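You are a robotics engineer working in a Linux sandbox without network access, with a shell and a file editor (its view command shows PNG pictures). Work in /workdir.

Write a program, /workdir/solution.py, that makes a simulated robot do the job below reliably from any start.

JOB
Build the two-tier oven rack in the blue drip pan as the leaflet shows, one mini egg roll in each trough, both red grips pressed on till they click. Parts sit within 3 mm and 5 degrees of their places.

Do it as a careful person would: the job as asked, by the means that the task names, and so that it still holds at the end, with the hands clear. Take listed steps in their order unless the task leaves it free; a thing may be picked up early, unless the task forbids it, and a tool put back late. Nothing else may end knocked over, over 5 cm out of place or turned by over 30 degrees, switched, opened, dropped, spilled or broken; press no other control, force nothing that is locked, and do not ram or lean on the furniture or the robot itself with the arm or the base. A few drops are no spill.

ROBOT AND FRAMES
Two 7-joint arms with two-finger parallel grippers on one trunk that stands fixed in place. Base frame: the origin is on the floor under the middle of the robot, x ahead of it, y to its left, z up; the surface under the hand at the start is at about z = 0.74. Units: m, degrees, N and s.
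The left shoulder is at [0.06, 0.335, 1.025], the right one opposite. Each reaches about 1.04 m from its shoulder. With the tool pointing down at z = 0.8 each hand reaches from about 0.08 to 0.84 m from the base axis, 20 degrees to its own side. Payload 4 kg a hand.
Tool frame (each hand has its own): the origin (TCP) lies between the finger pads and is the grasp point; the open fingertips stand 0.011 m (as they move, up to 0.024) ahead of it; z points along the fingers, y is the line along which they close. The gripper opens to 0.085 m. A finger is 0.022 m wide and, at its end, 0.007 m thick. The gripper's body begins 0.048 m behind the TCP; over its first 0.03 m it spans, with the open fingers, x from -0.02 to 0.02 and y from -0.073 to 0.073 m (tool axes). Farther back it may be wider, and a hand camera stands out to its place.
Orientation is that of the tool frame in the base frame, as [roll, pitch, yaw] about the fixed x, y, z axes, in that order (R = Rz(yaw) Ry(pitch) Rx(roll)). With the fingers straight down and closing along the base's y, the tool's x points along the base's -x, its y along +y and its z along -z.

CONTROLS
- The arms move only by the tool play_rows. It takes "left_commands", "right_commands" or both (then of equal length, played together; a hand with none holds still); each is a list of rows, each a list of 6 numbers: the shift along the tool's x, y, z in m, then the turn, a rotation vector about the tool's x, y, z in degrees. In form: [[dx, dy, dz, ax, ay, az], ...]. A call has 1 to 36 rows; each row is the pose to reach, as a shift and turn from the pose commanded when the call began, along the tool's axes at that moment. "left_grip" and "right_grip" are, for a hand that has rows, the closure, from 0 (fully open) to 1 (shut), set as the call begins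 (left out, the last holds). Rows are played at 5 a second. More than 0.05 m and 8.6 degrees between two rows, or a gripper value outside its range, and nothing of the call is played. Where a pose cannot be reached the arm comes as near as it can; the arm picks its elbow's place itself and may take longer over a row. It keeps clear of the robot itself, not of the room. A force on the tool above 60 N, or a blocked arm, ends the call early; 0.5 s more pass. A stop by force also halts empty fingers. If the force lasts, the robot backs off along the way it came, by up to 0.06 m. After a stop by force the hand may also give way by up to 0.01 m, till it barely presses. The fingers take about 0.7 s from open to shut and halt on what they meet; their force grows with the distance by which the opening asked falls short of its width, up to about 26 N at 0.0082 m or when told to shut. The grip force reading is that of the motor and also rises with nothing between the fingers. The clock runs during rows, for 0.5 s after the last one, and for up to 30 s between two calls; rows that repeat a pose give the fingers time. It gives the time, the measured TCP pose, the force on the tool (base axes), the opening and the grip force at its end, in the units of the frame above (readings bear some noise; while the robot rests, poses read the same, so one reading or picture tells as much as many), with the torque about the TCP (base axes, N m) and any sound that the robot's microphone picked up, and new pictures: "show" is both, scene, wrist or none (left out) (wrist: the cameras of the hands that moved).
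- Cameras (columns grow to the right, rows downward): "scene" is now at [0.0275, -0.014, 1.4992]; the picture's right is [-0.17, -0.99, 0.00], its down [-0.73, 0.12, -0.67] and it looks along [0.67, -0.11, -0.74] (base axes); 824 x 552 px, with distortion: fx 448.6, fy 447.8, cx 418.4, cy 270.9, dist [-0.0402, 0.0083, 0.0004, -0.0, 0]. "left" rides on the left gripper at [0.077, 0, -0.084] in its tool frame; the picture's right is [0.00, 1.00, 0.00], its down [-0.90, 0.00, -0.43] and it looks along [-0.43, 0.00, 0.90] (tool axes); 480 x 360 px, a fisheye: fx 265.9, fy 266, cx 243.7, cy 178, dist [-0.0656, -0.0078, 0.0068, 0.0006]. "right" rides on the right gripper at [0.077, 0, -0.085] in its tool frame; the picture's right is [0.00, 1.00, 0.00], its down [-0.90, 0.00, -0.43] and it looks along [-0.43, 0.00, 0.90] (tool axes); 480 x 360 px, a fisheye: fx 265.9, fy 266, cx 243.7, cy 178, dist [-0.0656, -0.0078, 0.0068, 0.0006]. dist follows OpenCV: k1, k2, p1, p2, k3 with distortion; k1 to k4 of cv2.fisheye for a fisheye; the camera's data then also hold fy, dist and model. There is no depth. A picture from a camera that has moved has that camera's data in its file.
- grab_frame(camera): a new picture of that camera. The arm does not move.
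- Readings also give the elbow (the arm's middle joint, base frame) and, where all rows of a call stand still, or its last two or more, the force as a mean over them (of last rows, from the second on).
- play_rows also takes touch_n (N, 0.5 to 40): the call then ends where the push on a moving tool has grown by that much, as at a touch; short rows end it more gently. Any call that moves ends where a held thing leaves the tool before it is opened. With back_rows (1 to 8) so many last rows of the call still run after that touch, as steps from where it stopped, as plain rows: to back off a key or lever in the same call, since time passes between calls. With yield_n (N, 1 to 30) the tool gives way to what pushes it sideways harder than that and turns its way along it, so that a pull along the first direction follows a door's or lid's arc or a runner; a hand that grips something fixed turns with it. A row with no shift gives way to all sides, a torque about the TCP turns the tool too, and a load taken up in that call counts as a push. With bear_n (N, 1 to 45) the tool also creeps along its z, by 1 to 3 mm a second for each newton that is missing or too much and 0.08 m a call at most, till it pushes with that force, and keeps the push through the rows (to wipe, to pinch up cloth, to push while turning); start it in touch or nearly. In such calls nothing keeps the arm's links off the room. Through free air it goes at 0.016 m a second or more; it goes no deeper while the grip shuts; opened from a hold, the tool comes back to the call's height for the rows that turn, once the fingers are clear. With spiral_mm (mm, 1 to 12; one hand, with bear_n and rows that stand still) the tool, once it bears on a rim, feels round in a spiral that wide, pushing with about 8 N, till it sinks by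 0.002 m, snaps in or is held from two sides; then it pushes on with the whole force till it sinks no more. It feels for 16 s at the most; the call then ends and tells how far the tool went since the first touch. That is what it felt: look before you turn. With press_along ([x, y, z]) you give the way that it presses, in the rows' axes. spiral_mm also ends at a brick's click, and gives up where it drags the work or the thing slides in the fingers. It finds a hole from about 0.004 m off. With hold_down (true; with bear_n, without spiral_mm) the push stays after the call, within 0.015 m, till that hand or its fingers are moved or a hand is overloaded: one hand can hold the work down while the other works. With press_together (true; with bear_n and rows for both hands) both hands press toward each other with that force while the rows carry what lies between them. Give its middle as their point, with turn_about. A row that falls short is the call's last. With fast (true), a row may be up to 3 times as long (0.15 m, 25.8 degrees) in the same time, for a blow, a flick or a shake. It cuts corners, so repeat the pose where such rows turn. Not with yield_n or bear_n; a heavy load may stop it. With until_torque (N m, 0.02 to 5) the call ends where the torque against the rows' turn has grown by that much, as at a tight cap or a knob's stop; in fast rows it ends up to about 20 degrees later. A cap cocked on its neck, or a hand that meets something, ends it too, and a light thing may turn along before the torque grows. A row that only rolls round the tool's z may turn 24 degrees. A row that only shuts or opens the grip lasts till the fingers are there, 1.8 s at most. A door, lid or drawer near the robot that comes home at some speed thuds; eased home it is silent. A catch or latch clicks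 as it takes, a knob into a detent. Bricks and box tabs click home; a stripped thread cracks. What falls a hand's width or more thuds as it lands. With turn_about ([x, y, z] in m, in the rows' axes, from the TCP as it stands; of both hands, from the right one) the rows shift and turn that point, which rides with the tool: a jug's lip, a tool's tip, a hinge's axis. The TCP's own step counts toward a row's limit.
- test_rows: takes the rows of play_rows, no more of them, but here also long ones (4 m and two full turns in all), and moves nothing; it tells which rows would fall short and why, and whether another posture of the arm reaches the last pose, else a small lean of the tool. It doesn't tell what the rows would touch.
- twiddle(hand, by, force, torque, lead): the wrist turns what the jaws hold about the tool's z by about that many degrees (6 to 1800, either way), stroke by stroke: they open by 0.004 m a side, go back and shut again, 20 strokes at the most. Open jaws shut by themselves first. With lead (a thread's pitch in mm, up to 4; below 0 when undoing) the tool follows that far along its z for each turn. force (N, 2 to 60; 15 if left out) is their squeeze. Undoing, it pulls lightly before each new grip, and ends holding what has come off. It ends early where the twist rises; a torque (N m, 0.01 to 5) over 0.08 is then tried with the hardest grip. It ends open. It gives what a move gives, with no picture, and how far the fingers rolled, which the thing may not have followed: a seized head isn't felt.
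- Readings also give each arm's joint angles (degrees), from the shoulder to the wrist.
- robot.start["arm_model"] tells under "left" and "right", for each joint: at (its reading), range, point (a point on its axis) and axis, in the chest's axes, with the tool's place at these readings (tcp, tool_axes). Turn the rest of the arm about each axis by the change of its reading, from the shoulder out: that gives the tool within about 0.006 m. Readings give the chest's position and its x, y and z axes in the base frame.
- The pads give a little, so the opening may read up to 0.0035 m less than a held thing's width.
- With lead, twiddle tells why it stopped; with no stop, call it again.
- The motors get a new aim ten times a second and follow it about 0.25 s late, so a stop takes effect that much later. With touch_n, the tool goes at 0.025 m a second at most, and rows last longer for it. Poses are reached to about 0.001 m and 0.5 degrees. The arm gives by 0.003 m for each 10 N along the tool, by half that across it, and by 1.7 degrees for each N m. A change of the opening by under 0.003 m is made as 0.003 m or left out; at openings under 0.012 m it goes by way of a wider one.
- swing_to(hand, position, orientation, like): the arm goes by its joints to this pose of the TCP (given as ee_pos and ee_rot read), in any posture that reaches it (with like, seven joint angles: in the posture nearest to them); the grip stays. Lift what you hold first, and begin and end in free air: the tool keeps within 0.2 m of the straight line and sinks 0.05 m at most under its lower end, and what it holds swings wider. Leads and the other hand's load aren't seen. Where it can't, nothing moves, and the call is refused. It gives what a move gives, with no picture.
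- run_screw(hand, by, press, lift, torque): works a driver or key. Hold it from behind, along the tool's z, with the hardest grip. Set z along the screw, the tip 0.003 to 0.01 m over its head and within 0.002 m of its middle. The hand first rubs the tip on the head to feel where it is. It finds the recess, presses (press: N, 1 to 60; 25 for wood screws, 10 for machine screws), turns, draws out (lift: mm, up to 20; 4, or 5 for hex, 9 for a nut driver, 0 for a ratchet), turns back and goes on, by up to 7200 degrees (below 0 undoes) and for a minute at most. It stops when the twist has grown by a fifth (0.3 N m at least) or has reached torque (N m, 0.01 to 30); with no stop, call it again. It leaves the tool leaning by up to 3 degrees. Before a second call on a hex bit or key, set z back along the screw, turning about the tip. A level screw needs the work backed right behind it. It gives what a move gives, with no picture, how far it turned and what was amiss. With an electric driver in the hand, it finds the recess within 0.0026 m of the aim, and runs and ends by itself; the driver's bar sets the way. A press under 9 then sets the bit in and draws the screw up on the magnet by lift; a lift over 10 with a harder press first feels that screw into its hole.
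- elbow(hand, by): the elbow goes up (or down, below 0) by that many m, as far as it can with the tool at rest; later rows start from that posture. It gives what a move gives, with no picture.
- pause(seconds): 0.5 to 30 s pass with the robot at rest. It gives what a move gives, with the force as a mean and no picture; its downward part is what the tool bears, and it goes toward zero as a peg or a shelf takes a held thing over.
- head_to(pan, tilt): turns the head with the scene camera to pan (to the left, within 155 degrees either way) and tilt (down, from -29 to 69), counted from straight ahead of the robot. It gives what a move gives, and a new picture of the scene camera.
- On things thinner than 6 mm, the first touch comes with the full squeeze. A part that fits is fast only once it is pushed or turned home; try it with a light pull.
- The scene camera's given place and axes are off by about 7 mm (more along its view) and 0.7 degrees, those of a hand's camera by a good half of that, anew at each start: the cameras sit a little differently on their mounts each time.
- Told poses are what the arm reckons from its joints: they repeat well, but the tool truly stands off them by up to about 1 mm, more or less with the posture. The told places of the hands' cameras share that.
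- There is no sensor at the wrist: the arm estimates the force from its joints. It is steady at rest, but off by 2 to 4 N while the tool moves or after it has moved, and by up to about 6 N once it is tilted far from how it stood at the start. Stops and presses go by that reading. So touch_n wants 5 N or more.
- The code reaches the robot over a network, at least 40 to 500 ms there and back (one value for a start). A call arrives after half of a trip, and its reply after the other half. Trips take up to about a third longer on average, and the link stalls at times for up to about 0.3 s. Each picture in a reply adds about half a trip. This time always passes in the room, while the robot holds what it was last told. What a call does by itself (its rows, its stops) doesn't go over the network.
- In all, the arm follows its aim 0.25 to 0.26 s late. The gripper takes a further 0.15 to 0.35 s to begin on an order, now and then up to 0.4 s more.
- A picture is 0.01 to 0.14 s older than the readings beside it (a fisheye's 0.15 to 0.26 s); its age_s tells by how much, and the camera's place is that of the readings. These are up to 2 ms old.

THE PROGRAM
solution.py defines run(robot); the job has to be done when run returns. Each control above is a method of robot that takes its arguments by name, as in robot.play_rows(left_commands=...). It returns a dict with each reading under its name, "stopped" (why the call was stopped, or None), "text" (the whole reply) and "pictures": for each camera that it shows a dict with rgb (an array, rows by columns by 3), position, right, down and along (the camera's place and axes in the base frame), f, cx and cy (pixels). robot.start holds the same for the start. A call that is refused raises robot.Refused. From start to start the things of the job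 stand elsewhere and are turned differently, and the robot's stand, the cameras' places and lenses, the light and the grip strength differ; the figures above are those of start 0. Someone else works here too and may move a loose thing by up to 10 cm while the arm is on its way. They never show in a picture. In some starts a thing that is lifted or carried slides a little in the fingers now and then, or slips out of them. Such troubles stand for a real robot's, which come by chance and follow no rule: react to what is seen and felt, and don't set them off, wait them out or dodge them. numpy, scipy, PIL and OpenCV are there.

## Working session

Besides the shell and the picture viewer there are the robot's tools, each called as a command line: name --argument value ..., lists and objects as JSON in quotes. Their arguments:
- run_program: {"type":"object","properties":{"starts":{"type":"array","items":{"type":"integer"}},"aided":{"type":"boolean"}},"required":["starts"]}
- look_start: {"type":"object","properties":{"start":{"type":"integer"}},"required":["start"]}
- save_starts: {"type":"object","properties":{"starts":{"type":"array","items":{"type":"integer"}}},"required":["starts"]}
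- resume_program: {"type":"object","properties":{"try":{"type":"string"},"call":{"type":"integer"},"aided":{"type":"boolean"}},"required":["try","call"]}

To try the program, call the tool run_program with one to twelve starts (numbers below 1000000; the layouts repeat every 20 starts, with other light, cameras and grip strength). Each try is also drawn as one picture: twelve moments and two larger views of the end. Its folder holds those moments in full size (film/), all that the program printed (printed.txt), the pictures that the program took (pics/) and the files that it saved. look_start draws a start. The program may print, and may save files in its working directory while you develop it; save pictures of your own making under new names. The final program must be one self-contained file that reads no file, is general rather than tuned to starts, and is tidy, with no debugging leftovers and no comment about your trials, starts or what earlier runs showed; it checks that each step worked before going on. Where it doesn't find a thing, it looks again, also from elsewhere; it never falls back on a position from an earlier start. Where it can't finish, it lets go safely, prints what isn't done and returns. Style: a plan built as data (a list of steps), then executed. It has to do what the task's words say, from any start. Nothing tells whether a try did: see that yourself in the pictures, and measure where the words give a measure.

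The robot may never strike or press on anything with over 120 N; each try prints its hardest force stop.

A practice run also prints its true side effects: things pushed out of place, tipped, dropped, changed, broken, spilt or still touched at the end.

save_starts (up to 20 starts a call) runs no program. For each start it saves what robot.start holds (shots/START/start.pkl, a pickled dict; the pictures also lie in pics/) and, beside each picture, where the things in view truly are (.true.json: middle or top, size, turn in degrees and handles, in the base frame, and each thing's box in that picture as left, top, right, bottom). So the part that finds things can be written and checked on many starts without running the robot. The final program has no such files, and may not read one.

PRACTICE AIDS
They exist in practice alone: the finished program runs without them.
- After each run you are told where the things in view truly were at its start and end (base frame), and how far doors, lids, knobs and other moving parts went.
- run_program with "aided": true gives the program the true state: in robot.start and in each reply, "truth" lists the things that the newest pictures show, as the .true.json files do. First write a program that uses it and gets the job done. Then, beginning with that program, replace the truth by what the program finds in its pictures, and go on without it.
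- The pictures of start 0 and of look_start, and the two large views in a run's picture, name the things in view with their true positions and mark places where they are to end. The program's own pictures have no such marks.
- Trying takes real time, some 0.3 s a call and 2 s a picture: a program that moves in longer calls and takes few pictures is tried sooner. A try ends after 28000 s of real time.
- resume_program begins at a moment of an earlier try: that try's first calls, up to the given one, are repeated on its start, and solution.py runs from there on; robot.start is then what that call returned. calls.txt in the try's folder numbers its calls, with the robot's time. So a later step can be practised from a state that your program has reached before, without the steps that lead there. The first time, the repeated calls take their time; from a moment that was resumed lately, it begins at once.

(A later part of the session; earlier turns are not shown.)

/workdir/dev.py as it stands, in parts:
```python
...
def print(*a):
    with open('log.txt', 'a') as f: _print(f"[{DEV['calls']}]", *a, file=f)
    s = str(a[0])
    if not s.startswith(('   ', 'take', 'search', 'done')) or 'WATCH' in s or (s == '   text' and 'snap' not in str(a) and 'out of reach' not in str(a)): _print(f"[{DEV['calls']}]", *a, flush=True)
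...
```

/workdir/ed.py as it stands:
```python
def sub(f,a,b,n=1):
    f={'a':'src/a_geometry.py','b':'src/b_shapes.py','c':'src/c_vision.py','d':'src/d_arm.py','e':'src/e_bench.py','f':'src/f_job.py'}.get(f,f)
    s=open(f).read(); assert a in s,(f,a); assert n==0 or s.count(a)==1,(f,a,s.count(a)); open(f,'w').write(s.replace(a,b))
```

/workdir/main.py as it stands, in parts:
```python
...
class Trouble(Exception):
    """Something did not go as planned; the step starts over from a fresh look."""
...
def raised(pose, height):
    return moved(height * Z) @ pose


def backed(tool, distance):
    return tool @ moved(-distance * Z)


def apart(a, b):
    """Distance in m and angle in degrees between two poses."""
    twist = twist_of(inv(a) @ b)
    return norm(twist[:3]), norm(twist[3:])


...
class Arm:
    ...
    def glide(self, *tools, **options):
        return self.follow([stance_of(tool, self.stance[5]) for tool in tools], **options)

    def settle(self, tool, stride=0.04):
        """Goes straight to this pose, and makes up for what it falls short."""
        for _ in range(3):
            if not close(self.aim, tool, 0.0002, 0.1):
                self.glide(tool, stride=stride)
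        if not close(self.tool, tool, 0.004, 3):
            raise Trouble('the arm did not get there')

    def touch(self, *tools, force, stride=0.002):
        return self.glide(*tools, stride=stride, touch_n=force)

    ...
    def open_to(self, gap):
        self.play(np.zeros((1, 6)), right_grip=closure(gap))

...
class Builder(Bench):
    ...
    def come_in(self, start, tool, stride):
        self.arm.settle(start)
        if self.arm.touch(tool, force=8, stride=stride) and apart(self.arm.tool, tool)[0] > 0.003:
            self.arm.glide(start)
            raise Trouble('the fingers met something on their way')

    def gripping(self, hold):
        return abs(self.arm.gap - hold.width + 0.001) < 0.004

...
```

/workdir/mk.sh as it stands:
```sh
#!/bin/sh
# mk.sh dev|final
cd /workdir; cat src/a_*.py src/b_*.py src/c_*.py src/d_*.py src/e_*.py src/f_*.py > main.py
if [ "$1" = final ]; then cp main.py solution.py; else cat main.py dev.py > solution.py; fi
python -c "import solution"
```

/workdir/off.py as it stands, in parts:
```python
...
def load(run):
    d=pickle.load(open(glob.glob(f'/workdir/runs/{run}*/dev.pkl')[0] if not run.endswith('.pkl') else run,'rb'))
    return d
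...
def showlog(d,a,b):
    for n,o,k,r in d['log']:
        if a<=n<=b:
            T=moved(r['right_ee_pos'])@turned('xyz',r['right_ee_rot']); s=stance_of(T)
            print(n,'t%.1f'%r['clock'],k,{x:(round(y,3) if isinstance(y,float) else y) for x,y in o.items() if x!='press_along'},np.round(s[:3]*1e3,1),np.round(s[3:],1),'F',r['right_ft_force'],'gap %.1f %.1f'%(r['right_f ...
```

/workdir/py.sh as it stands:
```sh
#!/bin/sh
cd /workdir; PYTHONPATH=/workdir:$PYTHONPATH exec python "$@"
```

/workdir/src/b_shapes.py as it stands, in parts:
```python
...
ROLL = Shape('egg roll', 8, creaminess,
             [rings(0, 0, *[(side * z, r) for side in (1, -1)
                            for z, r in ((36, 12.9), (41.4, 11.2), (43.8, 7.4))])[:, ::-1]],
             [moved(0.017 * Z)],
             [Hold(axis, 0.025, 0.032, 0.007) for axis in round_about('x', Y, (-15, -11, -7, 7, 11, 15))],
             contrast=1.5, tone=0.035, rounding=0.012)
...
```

```bash
cd /workdir; ls runs | tail -20; cat > tmp/l1.py <<'E'
from off import *
for r,a,b in (('029*start0',245,270),('029*start6',308,326),('029*start7',88,104),('029*start8',246,262)):
    print(r); showlog(load(r),a,b)
E
./py.sh tmp/l1.py
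```

```text
024_start3
025_start0
025_start1
025_start4
025_start5
026_start0
026_start2
026_start4
026_start5
027_start0
027_start2
027_start4
027_start5
028_start0
029_start0
029_start2
029_start4
029_start6
029_start7
029_start8
029*start0
245 t578.7 15 {'touch_n': 7} [ 649.  -245.8  877.5] [   0.4   -1.6 -166.2] F [0.3, -1.1, 2.4] gap 16.0 26.0 stopped in row 15 (right hand): the forc
246 t581.5 10 {'bear_n': 17} [ 649.8 -245.4  875.9] [   0.3   -1.6 -166.2] F [-4.7, -1.9, 17.8] gap 16.0 26.0 
247 t583.6 1 {'right_grip': 0.73} [ 650.3 -245.7  876. ] [   0.1   -1.7 -166.2] F [0.8, -0.6, -0.3] gap 23.2 0.1 
248 t585.0 3 {} [ 648.5 -246.3  920.5] [   0.1   -1.7 -166.2] F [-0.5, -1.0, 0.6] gap 23.2 0.0 
249 t586.2 2 {} [ 647.9 -245.3  930.6] [   0.1   -1.7 -166.3] F [-1.3, -2.3, 0.5] gap 23.2 0.0 
250 t587.2 1 {'show': 'wrist'} [ 647.9 -245.3  930.7] [   0.1   -1.7 -166.3] F [-1.3, -2.3, 0.5] gap 23.2 0.1 
251 t589.0 1 {'right_grip': 1.0} [ 647.9 -245.3  930.7] [   0.1   -1.7 -166.3] F [-1.2, -2.3, 0.5] gap 0.0 19.8 
252 t594.1 19 {'right_grip': 0.702} [513.2 212.4 828.3] [   7.7   -4.1 -173.9] F [0.5, 0.0, 0.6] gap 24.8 0.0 
253 t595.1 1 {'show': 'wrist'} [513.1 212.6 829. ] [   7.7   -4.1 -173.9] F [0.5, 0.0, 0.5] gap 24.8 0.1 
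254 t596.7 2 {} [517.6 220.9 796. ] [   7.7   -4.1 -173.9] F [0.3, -2.3, -1.6] gap 24.8 0.0 
255 t600.0 13 {'touch_n': 8} [518.2 221.4 781.6] [   7.7   -4.1 -173.4] F [0.6, -2.4, 2.2] gap 25.2 0.5 stopped in row 13 (right hand): the forc
256 t601.3 2 {} [516.9 220.7 794.5] [   7.7   -4.1 -173.4] F [1.3, -0.2, -1.0] gap 24.8 0.0 
257 t603.1 1 {'right_grip': 1.0} [516.6 221.1 795.5] [   7.7   -4.1 -173.4] F [1.2, 0.4, -1.0] gap 0.0 20.4 
258 t605.0 6 {'right_grip': 0.702} [512.6 213.2 827.5] [   7.7   -4.1 -173.4] F [1.6, -1.1, 0.5] gap 24.8 0.0 
259 t606.0 1 {'show': 'wrist'} [512.6 213.2 827.3] [   7.7   -4.1 -173.4] F [1.7, -1.1, 0.5] gap 24.8 0.2 
260 t607.4 2 {} [515.6 221.4 795.2] [   7.7   -4.3 -173.8] F [0.3, 0.1, -0.5] gap 24.8 0.0 
261 t610.9 13 {'touch_n': 8} [516.5 223.5 777.8] [   7.9   -4.3 -173.8] F [-2.4, -2.4, -2.1] gap 25.2 0.6 stopped in row 13 (right hand): the forc
262 t612.0 2 {} [516.7 221.6 795.4] [   7.4   -4.1 -173.8] F [-1.0, -1.4, -1.0] gap 25.2 0.5 
263 t614.3 1 {'right_grip': 1.0} [516.4 221.9 795.8] [   7.4   -4.1 -173.7] F [0.1, -1.5, -0.2] gap 14.4 22.4 
264 t616.3 6 {'right_grip': 0.702} [512.1 214.  827.9] [   7.4   -4.1 -173.7] F [-0.8, -0.4, -1.6] gap 25.6 0.1 
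265 t617.3 1 {'show': 'wrist'} [512.  214.  827.7] [   7.4   -4.1 -173.7] F [-0.8, -0.3, -1.5] gap 25.6 0.1 
266 t620.4 10 {} [493.7 210.4 897.2] [   5.2   -8.6 -150.1] F [0.6, -0.8, 0.8] gap 25.6 0.2 
267 t621.4 1 {'show': 'wrist'} [493.7 210.3 897. ] [   5.1   -8.5 -150.1] F [0.6, -0.9, 0.8] gap 25.6 0.1 
268 t626.1 18 {} [531.1 173.  903.6] [ 19.6   5.3 -74.8] F [-0.1, 0.0, -1.6] gap 25.6 0.0 
269 t627.1 1 {'show': 'wrist'} [531.1 173.  903.5] [ 19.5   5.3 -74.8] F [0.0, 0.1, -1.5] gap 25.6 0.0 
270 t631.0 14 {} [477.1 154.  891.3] [  26.   -15.  -119.8] F [-0.9, -0.7, 0.5] gap 25.6 0.0 
029*start6
308 t678.2 4 {} [ 688.  -311.3  885. ] [   7.2   -0.3 -182.1] F [0.9, 0.0, 0.3] gap 25.2 0.8 
309 t680.4 8 {'touch_n': 6} [ 688.5 -311.7  859.1] [   7.2   -0.3 -182.1] F [1.9, -1.2, 1.5] gap 25.2 0.6 
310 t681.8 1 {'right_grip': 0.624} [ 688.5 -311.7  859.2] [   7.2   -0.3 -182.1] F [1.8, -1.2, 1.8] gap 32.5 0.0 
311 t683.0 3 {} [ 688.7 -317.9  914. ] [   7.2   -0.3 -182.1] F [0.1, -1.3, 0.7] gap 31.9 0.1 
312 t683.9 1 {'show': 'wrist'} [ 688.7 -318.   913.7] [   7.2   -0.3 -182.1] F [0.0, -1.2, 0.8] gap 31.9 0.1 
313 t685.6 1 {'right_grip': 1.0} [ 688.7 -317.9  913.7] [   7.2   -0.3 -182.1] F [0.0, -1.3, 1.0] gap 0.0 20.4 
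314 t689.6 15 {'right_grip': 0.702} [539.  -42.3 828. ] [  -6.5    2.4 -201.6] F [0.6, -0.1, 1.2] gap 24.9 0.1 
315 t690.5 1 {'show': 'wrist'} [539.2 -42.3 828.5] [  -6.4    2.4 -201.6] F [0.8, -0.4, 1.3] gap 24.9 0.1 
316 t691.8 2 {} [536.8 -48.5 795.8] [  -6.4    2.4 -201.1] F [1.3, 0.4, -0.8] gap 24.9 0.1 
317 t694.8 13 {'touch_n': 8} [536.7 -49.  779.5] [  -6.5    2.4 -201.1] F [1.1, -0.2, 1.0] gap 25.2 0.9 stopped in row 12 (right hand): the forc
318 t695.8 2 {} [536.  -48.9 796.1] [  -6.4    2.3 -200.6] F [1.1, -1.6, -0.9] gap 25.2 1.0 
319 t698.3 1 {'right_grip': 1.0} [535.9 -48.9 794.9] [  -6.5    2.3 -200.6] F [1.1, -1.6, -0.3] gap 12.8 18.6 
320 t700.1 6 {'right_grip': 0.702} [538.4 -42.4 828.5] [  -6.5    2.3 -200.6] F [0.9, -2.2, -0.1] gap 25.5 0.0 
321 t701.0 1 {'show': 'wrist'} [538.4 -42.4 828.6] [  -6.5    2.3 -200.6] F [1.0, -2.2, 0.0] gap 25.5 0.0 
322 t704.4 13 {} [508.8 -57.4 897.7] [   2.6   -9.4 -164.5] F [0.8, -1.7, 0.2] gap 25.5 0.1 
323 t705.3 1 {'show': 'wrist'} [508.7 -57.4 897.6] [   2.6   -9.4 -164.5] F [0.9, -1.5, 0.0] gap 25.5 0.0 
324 t710.6 22 {} [547.4 -70.8 910.4] [  8.5   5.1 -59.7] F [0.0, -1.9, 0.8] gap 25.5 0.0 
325 t711.5 1 {'show': 'wrist'} [547.4 -70.8 910.5] [  8.5   5.1 -59.7] F [-0.1, -2.0, 0.8] gap 25.5 0.1 
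326 t715.7 17 {} [ 495.7 -120.1  892. ] [  25.9  -14.7 -119.7] F [1.2, 0.4, 4.3] gap 25.5 0.1 
029*start7
88 t223.4 8 {'touch_n': 6} [ 598.5 -140.7  786.9] [   6.9  -10.  -180.8] F [1.2, 0.5, 2.8] gap 25.3 0.5 
89 t224.6 1 {'right_grip': 0.624} [ 598.6 -140.7  787. ] [   6.9  -10.  -180.8] F [1.2, 0.4, 3.2] gap 32.0 0.1 
90 t226.0 3 {} [ 588.6 -147.6  840.5] [   6.9  -10.1 -180.9] F [0.1, 0.7, -0.6] gap 32.0 0.1 
91 t227.0 1 {'show': 'wrist'} [ 588.7 -147.4  840.1] [   6.9  -10.  -180.8] F [0.2, 0.7, -0.6] gap 32.0 0.1 
92 t229.0 1 {'right_grip': 1.0} [ 588.7 -147.4  840.2] [   6.9  -10.  -180.8] F [0.2, 0.7, -0.6] gap 0.0 22.1 
93 t232.8 13 {'right_grip': 0.702} [581.1 160.6 826.2] [  -8.8  -19.1 -185.3] F [-0.9, 0.3, 1.0] gap 25.0 0.0 
94 t233.8 1 {'show': 'wrist'} [581.1 160.5 826.3] [  -8.8  -19.1 -185.3] F [-0.9, 0.3, 1.0] gap 25.0 0.1 
95 t235.2 2 {} [598.7 151.4 796.4] [  -8.8  -19.  -185.2] F [0.7, -1.4, 0.8] gap 25.0 0.0 
96 t238.2 12 {'touch_n': 8} [599.  152.1 781. ] [  -8.8  -19.  -185.2] F [-0.2, 0.6, -0.3] gap 25.3 0.9 stopped in row 11 (right hand): the forc
97 t239.4 2 {} [599.4 150.6 796.9] [  -8.8  -19.6 -184.7] F [-0.4, -1.1, 2.3] gap 25.3 0.4 
98 t241.4 1 {'right_grip': 1.0} [599.6 150.6 796.6] [  -8.8  -19.5 -184.7] F [-0.5, -1.2, 2.6] gap 12.8 20.4 
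99 t243.5 6 {'right_grip': 0.702} [581.1 158.9 826.4] [  -8.8  -19.4 -184.7] F [0.0, -0.3, 1.3] gap 25.6 0.1 
100 t244.5 1 {'show': 'wrist'} [581.1 158.9 826.3] [  -8.8  -19.4 -184.7] F [0.0, -0.3, 1.3] gap 25.6 0.1 
101 t248.2 13 {} [581.7 134.3 898.4] [   5.    -8.8 -150. ] F [0.5, 0.8, 0.6] gap 25.6 0.0 
102 t249.2 1 {'show': 'wrist'} [581.7 134.3 898.3] [   5.    -8.8 -150. ] F [0.5, 0.8, 0.6] gap 25.6 0.0 
103 t253.9 18 {} [618.6  97.4 903.8] [ 19.    5.  -74.7] F [-1.0, -0.2, 0.0] gap 25.6 0.1 
104 t254.8 1 {'show': 'wrist'} [618.6  97.4 904. ] [ 19.    5.  -74.7] F [-1.1, -0.2, 0.1] gap 25.6 0.0 
029*start8
246 t643.1 8 {'touch_n': 6} [638.4 -63.9 855.9] [   7.4   -4.5 -175.8] F [1.3, 0.4, 3.9] gap 25.2 0.7 
247 t644.7 1 {'right_grip': 0.624} [638.6 -64.1 856.2] [   7.4   -4.6 -175.8] F [0.3, -0.9, 3.6] gap 32.0 0.1 
248 t646.3 3 {} [633.7 -70.9 910.6] [   7.5   -4.6 -175.7] F [2.1, 0.4, 2.1] gap 32.0 0.0 
249 t647.5 1 {'show': 'wrist'} [633.7 -71.  910.3] [   7.4   -4.5 -175.8] F [2.1, 0.5, 2.1] gap 32.0 0.0 
250 t649.6 1 {'right_grip': 1.0} [633.7 -71.  910.4] [   7.4   -4.6 -175.8] F [2.1, 0.4, 2.2] gap 0.0 22.2 
251 t654.1 15 {'right_grip': 0.702} [471.1 197.6 827.6] [  -5.3   -6.7 -165.2] F [1.1, -0.2, 3.3] gap 24.8 0.1 
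252 t655.4 1 {'show': 'wrist'} [471.2 197.7 828.1] [  -5.3   -6.7 -165.2] F [1.1, -0.2, 3.3] gap 24.8 0.0 
253 t657.1 2 {} [477.6 192.1 795.1] [  -5.4   -6.7 -164.4] F [1.2, -0.5, 1.2] gap 24.8 0.1 
254 t660.6 13 {'touch_n': 8} [477.9 192.3 777.8] [  -5.4   -6.7 -164.3] F [0.7, 0.9, 4.3] gap 25.2 0.6 stopped in row 13 (right hand): the forc
255 t662.1 2 {} [476.7 192.4 795.8] [  -5.3   -6.7 -164.3] F [-0.5, 1.4, 1.9] gap 25.2 0.6 
256 t663.9 1 {'right_grip': 1.0} [476.8 192.3 796. ] [  -5.4   -6.7 -164.4] F [0.6, 1.7, 3.5] gap 14.8 26.8 
257 t666.1 6 {'right_grip': 0.702} [470.9 197.7 828.5] [  -5.4   -6.7 -164.3] F [1.6, 0.5, 2.6] gap 25.6 0.1 
258 t667.3 1 {'show': 'wrist'} [470.9 197.6 828.5] [  -5.4   -6.7 -164.3] F [1.5, 0.5, 2.6] gap 25.6 0.1 
259 t671.1 12 {} [459.3 172.  898.3] [   6.8   -7.2 -135. ] F [1.7, -0.5, 2.4] gap 25.6 0.0 
260 t672.3 1 {'show': 'wrist'} [459.3 171.9 898.2] [   6.8   -7.2 -135. ] F [1.7, -0.6, 2.3] gap 25.6 0.0 
261 t677.1 17 {} [491.  170.7 910.3] [  8.7   5.  -60.1] F [0.4, 0.9, 3.4] gap 25.6 0.1 
262 t678.3 1 {'show': 'wrist'} [491.  170.7 910.5] [  8.7   5.  -60.1] F [0.4, 0.9, 3.3] gap 25.6 0.0 
```

```bash
cd /workdir; cp -r src src_c5; cat > tmp/e1.py <<'E'
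from ed import sub
sub('f', """        if shape is ROLL:    # wedged between set jaws, it is held without a dent
            self.come_in(raised(tool, 0.022), tool, 0.002)
        else:
            self.come_in(backed(tool, 0.04), tool, 0.005)
            self.arm.open_to(0)
        if not self.gripping(hold):
""", """        if not (self.wedge(tool) if shape is ROLL else self.pinch(tool)) or not self.gripping(hold):
""")
sub('f', """    def come_in(self, start, tool, stride):
        self.arm.settle(start)
        if self.arm.touch(tool, force=8, stride=stride) and apart(self.arm.tool, tool)[0] > 0.003:
            self.arm.glide(start)
            raise Trouble('the fingers met something on their way')
""", """    def come_in(self, start, tool, force, stride):
        \"\"\"Tells whether the fingers get to their place without meeting something.\"\"\"
        self.arm.settle(start)
        return not self.arm.touch(tool, force=force, stride=stride) or apart(self.arm.tool, tool)[0] < 0.003

    def wedge(self, tool):
        \"\"\"Slides the set jaws down over a roll, which holds it without a dent.\"\"\"
        return self.come_in(raised(tool, 0.022), tool, 14, 0.002)

    def pinch(self, tool):
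        there = self.come_in(backed(tool, 0.04), tool, 8, 0.005)
        if there:
            self.arm.open_to(0)
        return there
""")
E
./py.sh tmp/e1.py && ./mk.sh dev
```

```text
(no output)
```

run_program --starts '[1,3,7,9,10,11,12,13]' --aided true

```text
start 1: the program ran to its end; ended at 625 s after 290 calls; force stops 0; side effects: none; picture: runs/030_start1/film.png
truly, at the start (base frame, m): blue drip pan middle [0.633, -0.178, 0.749], turned -99.0 degrees; black lower rack middle [0.463, -0.472, 0.763], turned -85.0 degrees; silver upper rack middle [0.702, -0.498, 0.762], turned -1.0 degrees; rack leg middle [0.482, -0.081, 0.783], turned -86.0 degrees; rack leg middle [0.485, -0.121, 0.783], turned -86.0 degrees; rack leg middle [0.487, -0.161, 0.783], turned -86.0 degrees; rack leg middle [0.49, -0.201, 0.783], turned -86.0 degrees; mini egg roll middle [0.446, 0.166, 0.757], turned -1.0 degrees; mini egg roll middle [0.445, 0.114, 0.757], turned -1.0 degrees; mini egg roll middle [0.445, 0.062, 0.757], turned -1.0 degrees; mini egg roll middle [0.444, 0.01, 0.757], turned -1.0 degrees; mini egg roll middle [0.566, 0.164, 0.757], turned -1.0 degrees; mini egg roll middle [0.565, 0.112, 0.757], turned -1.0 degrees; mini egg roll middle [0.565, 0.06, 0.757], turned -1.0 degrees; mini egg roll middle [0.564, 0.008, 0.757], turned -1.0 degrees; red grip middle [0.409, -0.196, 0.748], turned 124.0 degrees
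truly, at the end (base frame, m): blue drip pan middle [0.633, -0.178, 0.749], turned -99.0 degrees; black lower rack middle [0.633, -0.177, 0.767], turned -99.0 degrees; silver upper rack middle [0.633, -0.178, 0.838], turned 81.0 degrees; rack leg middle [0.705, -0.087, 0.793], turned -125.0 degrees; rack leg middle [0.59, -0.07, 0.793], turned 85.0 degrees; rack leg middle [0.561, -0.268, 0.793], turned 145.0 degrees; rack leg middle [0.675, -0.285, 0.793], turned 145.0 degrees; mini egg roll middle [0.623, -0.243, 0.769], turned -9.0 degrees; mini egg roll middle [0.623, -0.243, 0.841], turned -9.0 degrees; mini egg roll middle [0.636, -0.155, 0.841], turned -9.0 degrees; mini egg roll middle [0.63, -0.199, 0.841], turned -9.0 degrees; mini egg roll middle [0.643, -0.113, 0.769], turned -9.0 degrees; mini egg roll middle [0.636, -0.156, 0.769], turned -9.0 degrees; mini egg roll middle [0.629, -0.2, 0.769], turned -9.0 degrees; mini egg roll middle [0.643, -0.112, 0.841], turned -9.0 degrees; red grip middle [0.648, -0.079, 0.858], turned -99.0 degrees
[290] cpu 32 views 73

start 3: the program ran to its end; ended at 682 s after 315 calls; force stops 0; side effects: none; picture: runs/030_start3/film.png
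truly, at the start (base frame, m): blue drip pan middle [0.54, -0.193, 0.749], turned -94.0 degrees; black lower rack middle [0.354, -0.491, 0.763], turned 115.0 degrees; silver upper rack middle [0.545, -0.485, 0.762], turned -90.0 degrees; rack leg middle [0.374, -0.063, 0.783], turned -93.0 degrees; rack leg middle [0.372, -0.103, 0.783], turned -93.0 degrees; rack leg middle [0.37, -0.143, 0.783], turned -93.0 degrees; rack leg middle [0.367, -0.183, 0.783], turned -93.0 degrees; mini egg roll middle [0.383, 0.187, 0.757], turned -4.0 degrees; mini egg roll middle [0.379, 0.135, 0.757], turned -4.0 degrees; mini egg roll middle [0.376, 0.084, 0.757], turned -4.0 degrees; mini egg roll middle [0.372, 0.032, 0.757], turned -4.0 degrees; mini egg roll middle [0.503, 0.179, 0.757], turned -4.0 degrees; mini egg roll middle [0.499, 0.127, 0.757], turned -4.0 degrees; mini egg roll middle [0.495, 0.075, 0.757], turned -4.0 degrees; mini egg roll middle [0.492, 0.023, 0.757], turned -4.0 degrees; red grip middle [0.36, -0.269, 0.748], turned 63.0 degrees
truly, at the end (base frame, m): blue drip pan middle [0.54, -0.193, 0.749], turned -94.0 degrees; black lower rack middle [0.54, -0.192, 0.767], turned 86.0 degrees; silver upper rack middle [0.54, -0.193, 0.838], turned -94.0 degrees; rack leg middle [0.591, -0.296, 0.793], turned -67.0 degrees; rack leg middle [0.605, -0.096, 0.793], turned 143.0 degrees; rack leg middle [0.49, -0.088, 0.793], turned 83.0 degrees; rack leg middle [0.475, -0.288, 0.793], turned 83.0 degrees; mini egg roll middle [0.539, -0.213, 0.769], turned -4.0 degrees; mini egg roll middle [0.545, -0.127, 0.841], turned -4.0 degrees; mini egg roll middle [0.541, -0.171, 0.841], turned -4.0 degrees; mini egg roll middle [0.539, -0.215, 0.841], turned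 -4.0 degrees; mini egg roll middle [0.545, -0.126, 0.769], turned -4.0 degrees; mini egg roll middle [0.543, -0.169, 0.769], turned -4.0 degrees; mini egg roll middle [0.536, -0.257, 0.769], turned -4.0 degrees; mini egg roll middle [0.535, -0.259, 0.841], turned -4.0 degrees; red grip middle [0.548, -0.093, 0.858], turned 86.0 degrees
[315] cpu 49 views 77

start 7: the program ran to its end; ended at 794 s after 344 calls; force stops 0; side effects: mini roll6 broken; picture: runs/030_start7/film.png
truly, at the start (base frame, m): blue drip pan middle [0.601, -0.116, 0.749], turned -91.0 degrees; black lower rack middle [0.454, -0.416, 0.763], turned 100.0 degrees; silver upper rack middle [0.646, -0.366, 0.762], turned -96.0 degrees; rack leg middle [0.417, -0.069, 0.783], turned -75.0 degrees; rack leg middle [0.427, -0.108, 0.783], turned -75.0 degrees; rack leg middle [0.438, -0.146, 0.783], turned -75.0 degrees; rack leg middle [0.449, -0.185, 0.783], turned -75.0 degrees; mini egg roll middle [0.497, 0.267, 0.757], turned -7.0 degrees; mini egg roll middle [0.491, 0.215, 0.757], turned -7.0 degrees; mini egg roll middle [0.485, 0.163, 0.757], turned -7.0 degrees; mini egg roll middle [0.479, 0.112, 0.757], turned -7.0 degrees; mini egg roll middle [0.617, 0.253, 0.757], turned -7.0 degrees; mini egg roll middle [0.611, 0.201, 0.757], turned -7.0 degrees; mini egg roll middle [0.604, 0.149, 0.757], turned -7.0 degrees; mini egg roll middle [0.598, 0.098, 0.757], turned -7.0 degrees; red grip middle [0.428, 0.005, 0.748], turned -159.0 degrees
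truly, at the end (base frame, m): blue drip pan middle [0.601, -0.116, 0.749], turned -91.0 degrees; black lower rack middle [0.602, -0.116, 0.767], turned 89.0 degrees; silver upper rack middle [0.602, -0.117, 0.838], turned -91.0 degrees; rack leg middle [0.659, -0.217, 0.793], turned 106.0 degrees; rack leg middle [0.661, -0.017, 0.793], turned 165.0 degrees; rack leg middle [0.545, -0.016, 0.793], turned 105.0 degrees; rack leg middle [0.543, -0.216, 0.793], turned 105.0 degrees; mini egg roll middle [0.602, -0.138, 0.769], turned -1.0 degrees; mini egg roll middle [0.602, -0.051, 0.841], turned -1.0 degrees; mini egg roll middle [0.601, -0.095, 0.841], turned -1.0 degrees; mini egg roll middle [0.602, -0.139, 0.841], turned -1.0 degrees; mini egg roll middle [0.604, -0.05, 0.769], turned -1.0 degrees; mini egg roll middle [0.602, -0.094, 0.769], turned -1.0 degrees; mini egg roll middle [0.601, -0.182, 0.768], turned -1.0 degrees; mini egg roll middle [0.602, -0.183, 0.841], turned -1.0 degrees; red grip middle [0.603, -0.017, 0.858], turned -90.0 degrees
[98] egg roll into the lower trough at 66 mm: the fingers did not close on the egg roll
[101]    WATCH mini egg roll [0.606, 0.135, 0.756] -3.0 45
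[103] egg roll into the lower trough at 66 mm: the egg roll is not where it was
[124] egg roll into the lower trough at 66 mm: the egg roll sits 2.6 mm off its place, or askew
[344] cpu 42 views 85

start 9: the program ran to its end; ended at 48 s after 32 calls; force stops 0; side effects: none; picture: runs/030_start9/film.png
truly, at the start (base frame, m): blue drip pan middle [0.622, -0.18, 0.749], turned -88.0 degrees; black lower rack middle [0.5, -0.506, 0.763], turned -84.0 degrees; silver upper rack middle [0.667, -0.509, 0.762], turned -89.0 degrees; rack leg middle [0.495, -0.141, 0.783], turned -95.0 degrees; rack leg middle [0.491, -0.181, 0.783], turned -95.0 degrees; rack leg middle [0.487, -0.221, 0.783], turned -95.0 degrees; rack leg middle [0.483, -0.26, 0.783], turned -95.0 degrees; mini egg roll middle [0.481, 0.175, 0.757], turned 9.0 degrees; mini egg roll middle [0.489, 0.123, 0.757], turned 9.0 degrees; mini egg roll middle [0.497, 0.072, 0.757], turned 9.0 degrees; mini egg roll middle [0.505, 0.021, 0.757], turned 9.0 degrees; mini egg roll middle [0.6, 0.193, 0.757], turned 9.0 degrees; mini egg roll middle [0.608, 0.142, 0.757], turned 9.0 degrees; mini egg roll middle [0.616, 0.09, 0.757], turned 9.0 degrees; mini egg roll middle [0.624, 0.039, 0.757], turned 9.0 degrees; red grip middle [0.412, -0.154, 0.748], turned -34.0 degrees
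truly, at the end (base frame, m): blue drip pan middle [0.622, -0.18, 0.749], turned -88.0 degrees; black lower rack middle [0.5, -0.506, 0.763], turned -84.0 degrees; silver upper rack middle [0.667, -0.509, 0.762], turned -89.0 degrees; rack leg middle [0.495, -0.141, 0.783], turned -95.0 degrees; rack leg middle [0.491, -0.181, 0.783], turned -95.0 degrees; rack leg middle [0.487, -0.221, 0.783], turned -95.0 degrees; rack leg middle [0.483, -0.26, 0.783], turned -95.0 degrees; mini egg roll middle [0.481, 0.175, 0.757], turned 9.0 degrees; mini egg roll middle [0.489, 0.123, 0.757], turned 9.0 degrees; mini egg roll middle [0.497, 0.072, 0.757], turned 9.0 degrees; mini egg roll middle [0.505, 0.021, 0.757], turned 9.0 degrees; mini egg roll middle [0.6, 0.193, 0.757], turned 9.0 degrees; mini egg roll middle [0.608, 0.142, 0.757], turned 9.0 degrees; mini egg roll middle [0.616, 0.09, 0.757], turned 9.0 degrees; mini egg roll middle [0.624, 0.039, 0.757], turned 9.0 degrees; red grip middle [0.412, -0.154, 0.748], turned -34.0 degrees
[5] find the parts: the arm did not get there
[10] find the parts: the arm did not get there
[15] find the parts: the arm did not get there
[20] find the parts: the arm did not get there
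[25] find the parts: the arm did not get there
[30] find the parts: the arm did not get there
[32] not done: find the parts; lower rack into the pan; egg roll into the lower trough at -66 mm; egg roll into the lower trough at -22 mm; egg roll into the lower trough at 22 mm; egg roll into the lower trough at 66 mm; leg into the socket at 100, 58 mm; leg into the socket at -100, 58 mm; leg into the socket at -100, -58 mm; leg into the socket at 100, -58 mm; upper rack on to the legs; red grip on to the tab at -100 mm; red grip on to the tab at 100 mm; egg roll into the upper trough at -66 mm; egg roll into the upper trough at 66 mm; egg roll into the upper trough at -22 mm; egg roll into the upper trough at 22 mm
[32] cpu 0 views 0

start 10: the program ran to its end; ended at 781 s after 312 calls; force stops 0; side effects: none; picture: runs/030_start10/film.png
truly, at the start (base frame, m): blue drip pan middle [0.588, -0.281, 0.749], turned -98.0 degrees; black lower rack middle [0.424, -0.541, 0.763], turned 85.0 degrees; silver upper rack middle [0.69, -0.562, 0.762], turned -180.0 degrees; rack leg middle [0.425, -0.209, 0.783], turned -83.0 degrees; rack leg middle [0.429, -0.249, 0.783], turned -83.0 degrees; rack leg middle [0.434, -0.289, 0.783], turned -83.0 degrees; rack leg middle [0.438, -0.328, 0.783], turned -83.0 degrees; mini egg roll middle [0.449, 0.148, 0.757], turned -12.0 degrees; mini egg roll middle [0.438, 0.097, 0.757], turned -12.0 degrees; mini egg roll middle [0.426, 0.046, 0.757], turned -12.0 degrees; mini egg roll middle [0.415, -0.005, 0.757], turned -12.0 degrees; mini egg roll middle [0.566, 0.122, 0.757], turned -12.0 degrees; mini egg roll middle [0.555, 0.071, 0.757], turned -12.0 degrees; mini egg roll middle [0.544, 0.021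, 0.757], turned -12.0 degrees; mini egg roll middle [0.533, -0.03, 0.757], turned -12.0 degrees; red grip middle [0.375, -0.391, 0.748], turned 88.0 degrees
truly, at the end (base frame, m): blue drip pan middle [0.589, -0.281, 0.749], turned -98.0 degrees; black lower rack middle [0.588, -0.281, 0.767], turned 82.0 degrees; silver upper rack middle [0.588, -0.282, 0.838], turned 82.0 degrees; rack leg middle [0.632, -0.388, 0.793], turned 89.0 degrees; rack leg middle [0.659, -0.19, 0.793], turned 89.0 degrees; rack leg middle [0.517, -0.373, 0.793], turned 90.0 degrees; rack leg middle [0.544, -0.175, 0.793], turned 150.0 degrees; mini egg roll middle [0.585, -0.302, 0.769], turned -8.0 degrees; mini egg roll middle [0.597, -0.216, 0.841], turned -8.0 degrees; mini egg roll middle [0.592, -0.26, 0.841], turned -8.0 degrees; mini egg roll middle [0.585, -0.303, 0.841], turned -8.0 degrees; mini egg roll middle [0.597, -0.215, 0.769], turned -8.0 degrees; mini egg roll middle [0.591, -0.259, 0.769], turned -8.0 degrees; mini egg roll middle [0.58, -0.346, 0.769], turned -8.0 degrees; mini egg roll middle [0.58, -0.347, 0.841], turned -8.0 degrees; red grip middle [0.575, -0.381, 0.858], turned -97.0 degrees
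[54] lower rack into the pan: the lower rack sits 1.7 mm off its place, or askew
[312] cpu 32 views 76

start 11: the program ran to its end; ended at 722 s after 348 calls; force stops 0; side effects: none; picture: runs/030_start11/film.png
truly, at the start (base frame, m): blue drip pan middle [0.619, -0.092, 0.749], turned -98.0 degrees; black lower rack middle [0.485, -0.353, 0.763], turned 87.0 degrees; silver upper rack middle [0.658, -0.352, 0.762], turned 87.0 degrees; rack leg middle [0.46, -0.071, 0.783], turned -82.0 degrees; rack leg middle [0.466, -0.111, 0.783], turned -82.0 degrees; rack leg middle [0.472, -0.15, 0.783], turned -82.0 degrees; rack leg middle [0.478, -0.19, 0.783], turned -82.0 degrees; mini egg roll middle [0.509, 0.295, 0.757], turned -3.0 degrees; mini egg roll middle [0.507, 0.243, 0.757], turned -3.0 degrees; mini egg roll middle [0.505, 0.191, 0.757], turned -3.0 degrees; mini egg roll middle [0.502, 0.139, 0.757], turned -3.0 degrees; mini egg roll middle [0.629, 0.289, 0.757], turned -3.0 degrees; mini egg roll middle [0.627, 0.237, 0.757], turned -3.0 degrees; mini egg roll middle [0.624, 0.185, 0.757], turned -3.0 degrees; mini egg roll middle [0.622, 0.133, 0.757], turned -3.0 degrees; red grip middle [0.37, -0.302, 0.748], turned 39.0 degrees
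truly, at the end (base frame, m): blue drip pan middle [0.619, -0.092, 0.749], turned -98.0 degrees; black lower rack middle [0.619, -0.092, 0.767], turned 82.0 degrees; silver upper rack middle [0.619, -0.093, 0.838], turned 81.0 degrees; rack leg middle [0.662, -0.2, 0.793], turned 90.0 degrees; rack leg middle [0.692, -0.002, 0.793], turned -169.0 degrees; rack leg middle [0.577, 0.015, 0.793], turned 151.0 degrees; rack leg middle [0.547, -0.183, 0.793], turned 90.0 degrees; mini egg roll middle [0.616, -0.114, 0.769], turned -8.0 degrees; mini egg roll middle [0.61, -0.158, 0.841], turned -9.0 degrees; mini egg roll middle [0.622, -0.07, 0.841], turned -9.0 degrees; mini egg roll middle [0.616, -0.114, 0.841], turned -9.0 degrees; mini egg roll middle [0.629, -0.027, 0.769], turned -8.0 degrees; mini egg roll middle [0.622, -0.07, 0.769], turned -8.0 degrees; mini egg roll middle [0.61, -0.157, 0.769], turned -8.0 degrees; mini egg roll middle [0.628, -0.027, 0.841], turned -9.0 degrees; red grip middle [0.604, -0.192, 0.858], turned -98.0 degrees
[175] upper rack on to the legs: the fingers did not close on the upper rack
[177]    WATCH silver upper rack [0.644, -0.441, 0.762] 88.0 0
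[179] upper rack on to the legs: the upper rack is not where it was
[194]    text ['heard: thud', 'stopped in row 6 (right hand): the held thing left the tool; the commanded pose is now the measured one']
[194] upper rack on to the legs: stopped in row 6 (right hand): the held thing left the tool; the commanded pose is now the measured one
[195] SLID upper rack (-8.5 43.4 115.6|-1.7 t0) in tool [  42.52  -10.72 -115.73]
[348] cpu 43 views 89

start 12: the program ran to its end; ended at 609 s after 290 calls; force stops 0; side effects: none; picture: runs/030_start12/film.png
truly, at the start (base frame, m): blue drip pan middle [0.622, -0.124, 0.749], turned -85.0 degrees; black lower rack middle [0.464, -0.421, 0.763], turned 99.0 degrees; silver upper rack middle [0.634, -0.373, 0.762], turned -88.0 degrees; rack leg middle [0.488, -0.086, 0.783], turned -98.0 degrees; rack leg middle [0.483, -0.125, 0.783], turned -98.0 degrees; rack leg middle [0.478, -0.165, 0.783], turned -98.0 degrees; rack leg middle [0.472, -0.204, 0.783], turned -98.0 degrees; mini egg roll middle [0.515, 0.253, 0.757], turned 10.0 degrees; mini egg roll middle [0.524, 0.201, 0.757], turned 10.0 degrees; mini egg roll middle [0.533, 0.15, 0.757], turned 10.0 degrees; mini egg roll middle [0.542, 0.099, 0.757], turned 10.0 degrees; mini egg roll middle [0.633, 0.273, 0.757], turned 10.0 degrees; mini egg roll middle [0.642, 0.222, 0.757], turned 10.0 degrees; mini egg roll middle [0.651, 0.17, 0.757], turned 10.0 degrees; mini egg roll middle [0.66, 0.119, 0.757], turned 10.0 degrees; red grip middle [0.416, 0.007, 0.748], turned -161.0 degrees
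truly, at the end (base frame, m): blue drip pan middle [0.623, -0.124, 0.749], turned -85.0 degrees; black lower rack middle [0.623, -0.124, 0.767], turned 95.0 degrees; silver upper rack middle [0.623, -0.125, 0.838], turned -85.0 degrees; rack leg middle [0.689, -0.219, 0.793], turned 147.0 degrees; rack leg middle [0.673, -0.02, 0.793], turned 166.0 degrees; rack leg middle [0.557, -0.029, 0.793], turned 147.0 degrees; rack leg middle [0.573, -0.228, 0.793], turned 76.0 degrees; mini egg roll middle [0.618, -0.059, 0.841], turned 5.0 degrees; mini egg roll middle [0.627, -0.191, 0.841], turned 5.0 degrees; mini egg roll middle [0.62, -0.103, 0.841], turned 5.0 degrees; mini egg roll middle [0.624, -0.147, 0.841], turned 5.0 degrees; mini egg roll middle [0.618, -0.058, 0.769], turned 5.0 degrees; mini egg roll middle [0.622, -0.102, 0.769], turned 5.0 degrees; mini egg roll middle [0.625, -0.145, 0.769], turned 5.0 degrees; mini egg roll middle [0.628, -0.189, 0.769], turned 5.0 degrees; red grip middle [0.615, -0.025, 0.858], turned -86.0 degrees
[290] cpu 31 views 73

start 13: the program ran to its end; ended at 662 s after 310 calls; force stops 0; side effects: none; picture: runs/030_start13/film.png
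truly, at the start (base frame, m): blue drip pan middle [0.555, -0.107, 0.749], turned -87.0 degrees; black lower rack middle [0.449, -0.435, 0.763], turned -82.0 degrees; silver upper rack middle [0.659, -0.392, 0.762], turned -114.0 degrees; rack leg middle [0.415, -0.051, 0.783], turned -89.0 degrees; rack leg middle [0.415, -0.091, 0.783], turned -89.0 degrees; rack leg middle [0.416, -0.131, 0.783], turned -89.0 degrees; rack leg middle [0.417, -0.171, 0.783], turned -89.0 degrees; mini egg roll middle [0.45, 0.283, 0.757], turned -15.0 degrees; mini egg roll middle [0.437, 0.233, 0.757], turned -15.0 degrees; mini egg roll middle [0.423, 0.183, 0.757], turned -15.0 degrees; mini egg roll middle [0.41, 0.133, 0.757], turned -15.0 degrees; mini egg roll middle [0.566, 0.252, 0.757], turned -15.0 degrees; mini egg roll middle [0.553, 0.202, 0.757], turned -15.0 degrees; mini egg roll middle [0.539, 0.152, 0.757], turned -15.0 degrees; mini egg roll middle [0.526, 0.102, 0.757], turned -15.0 degrees; red grip middle [0.43, -0.255, 0.748], turned -67.0 degrees
truly, at the end (base frame, m): blue drip pan middle [0.555, -0.107, 0.749], turned -87.0 degrees; black lower rack middle [0.555, -0.106, 0.767], turned -87.0 degrees; silver upper rack middle [0.555, -0.107, 0.838], turned -87.0 degrees; rack leg middle [0.493, -0.009, 0.793], turned 94.0 degrees; rack leg middle [0.618, -0.204, 0.793], turned 154.0 degrees; rack leg middle [0.609, -0.004, 0.793], turned 94.0 degrees; rack leg middle [0.502, -0.209, 0.793], turned 94.0 degrees; mini egg roll middle [0.555, -0.085, 0.769], turned 3.0 degrees; mini egg roll middle [0.552, -0.041, 0.841], turned 3.0 degrees; mini egg roll middle [0.553, -0.085, 0.841], turned 3.0 degrees; mini egg roll middle [0.556, -0.129, 0.841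], turned 3.0 degrees; mini egg roll middle [0.553, -0.041, 0.769], turned 3.0 degrees; mini egg roll middle [0.556, -0.129, 0.769], turned 3.0 degrees; mini egg roll middle [0.559, -0.173, 0.769], turned 3.0 degrees; mini egg roll middle [0.557, -0.173, 0.841], turned 3.0 degrees; red grip middle [0.551, -0.007, 0.858], turned -87.0 degrees
[310] cpu 38 views 75
```

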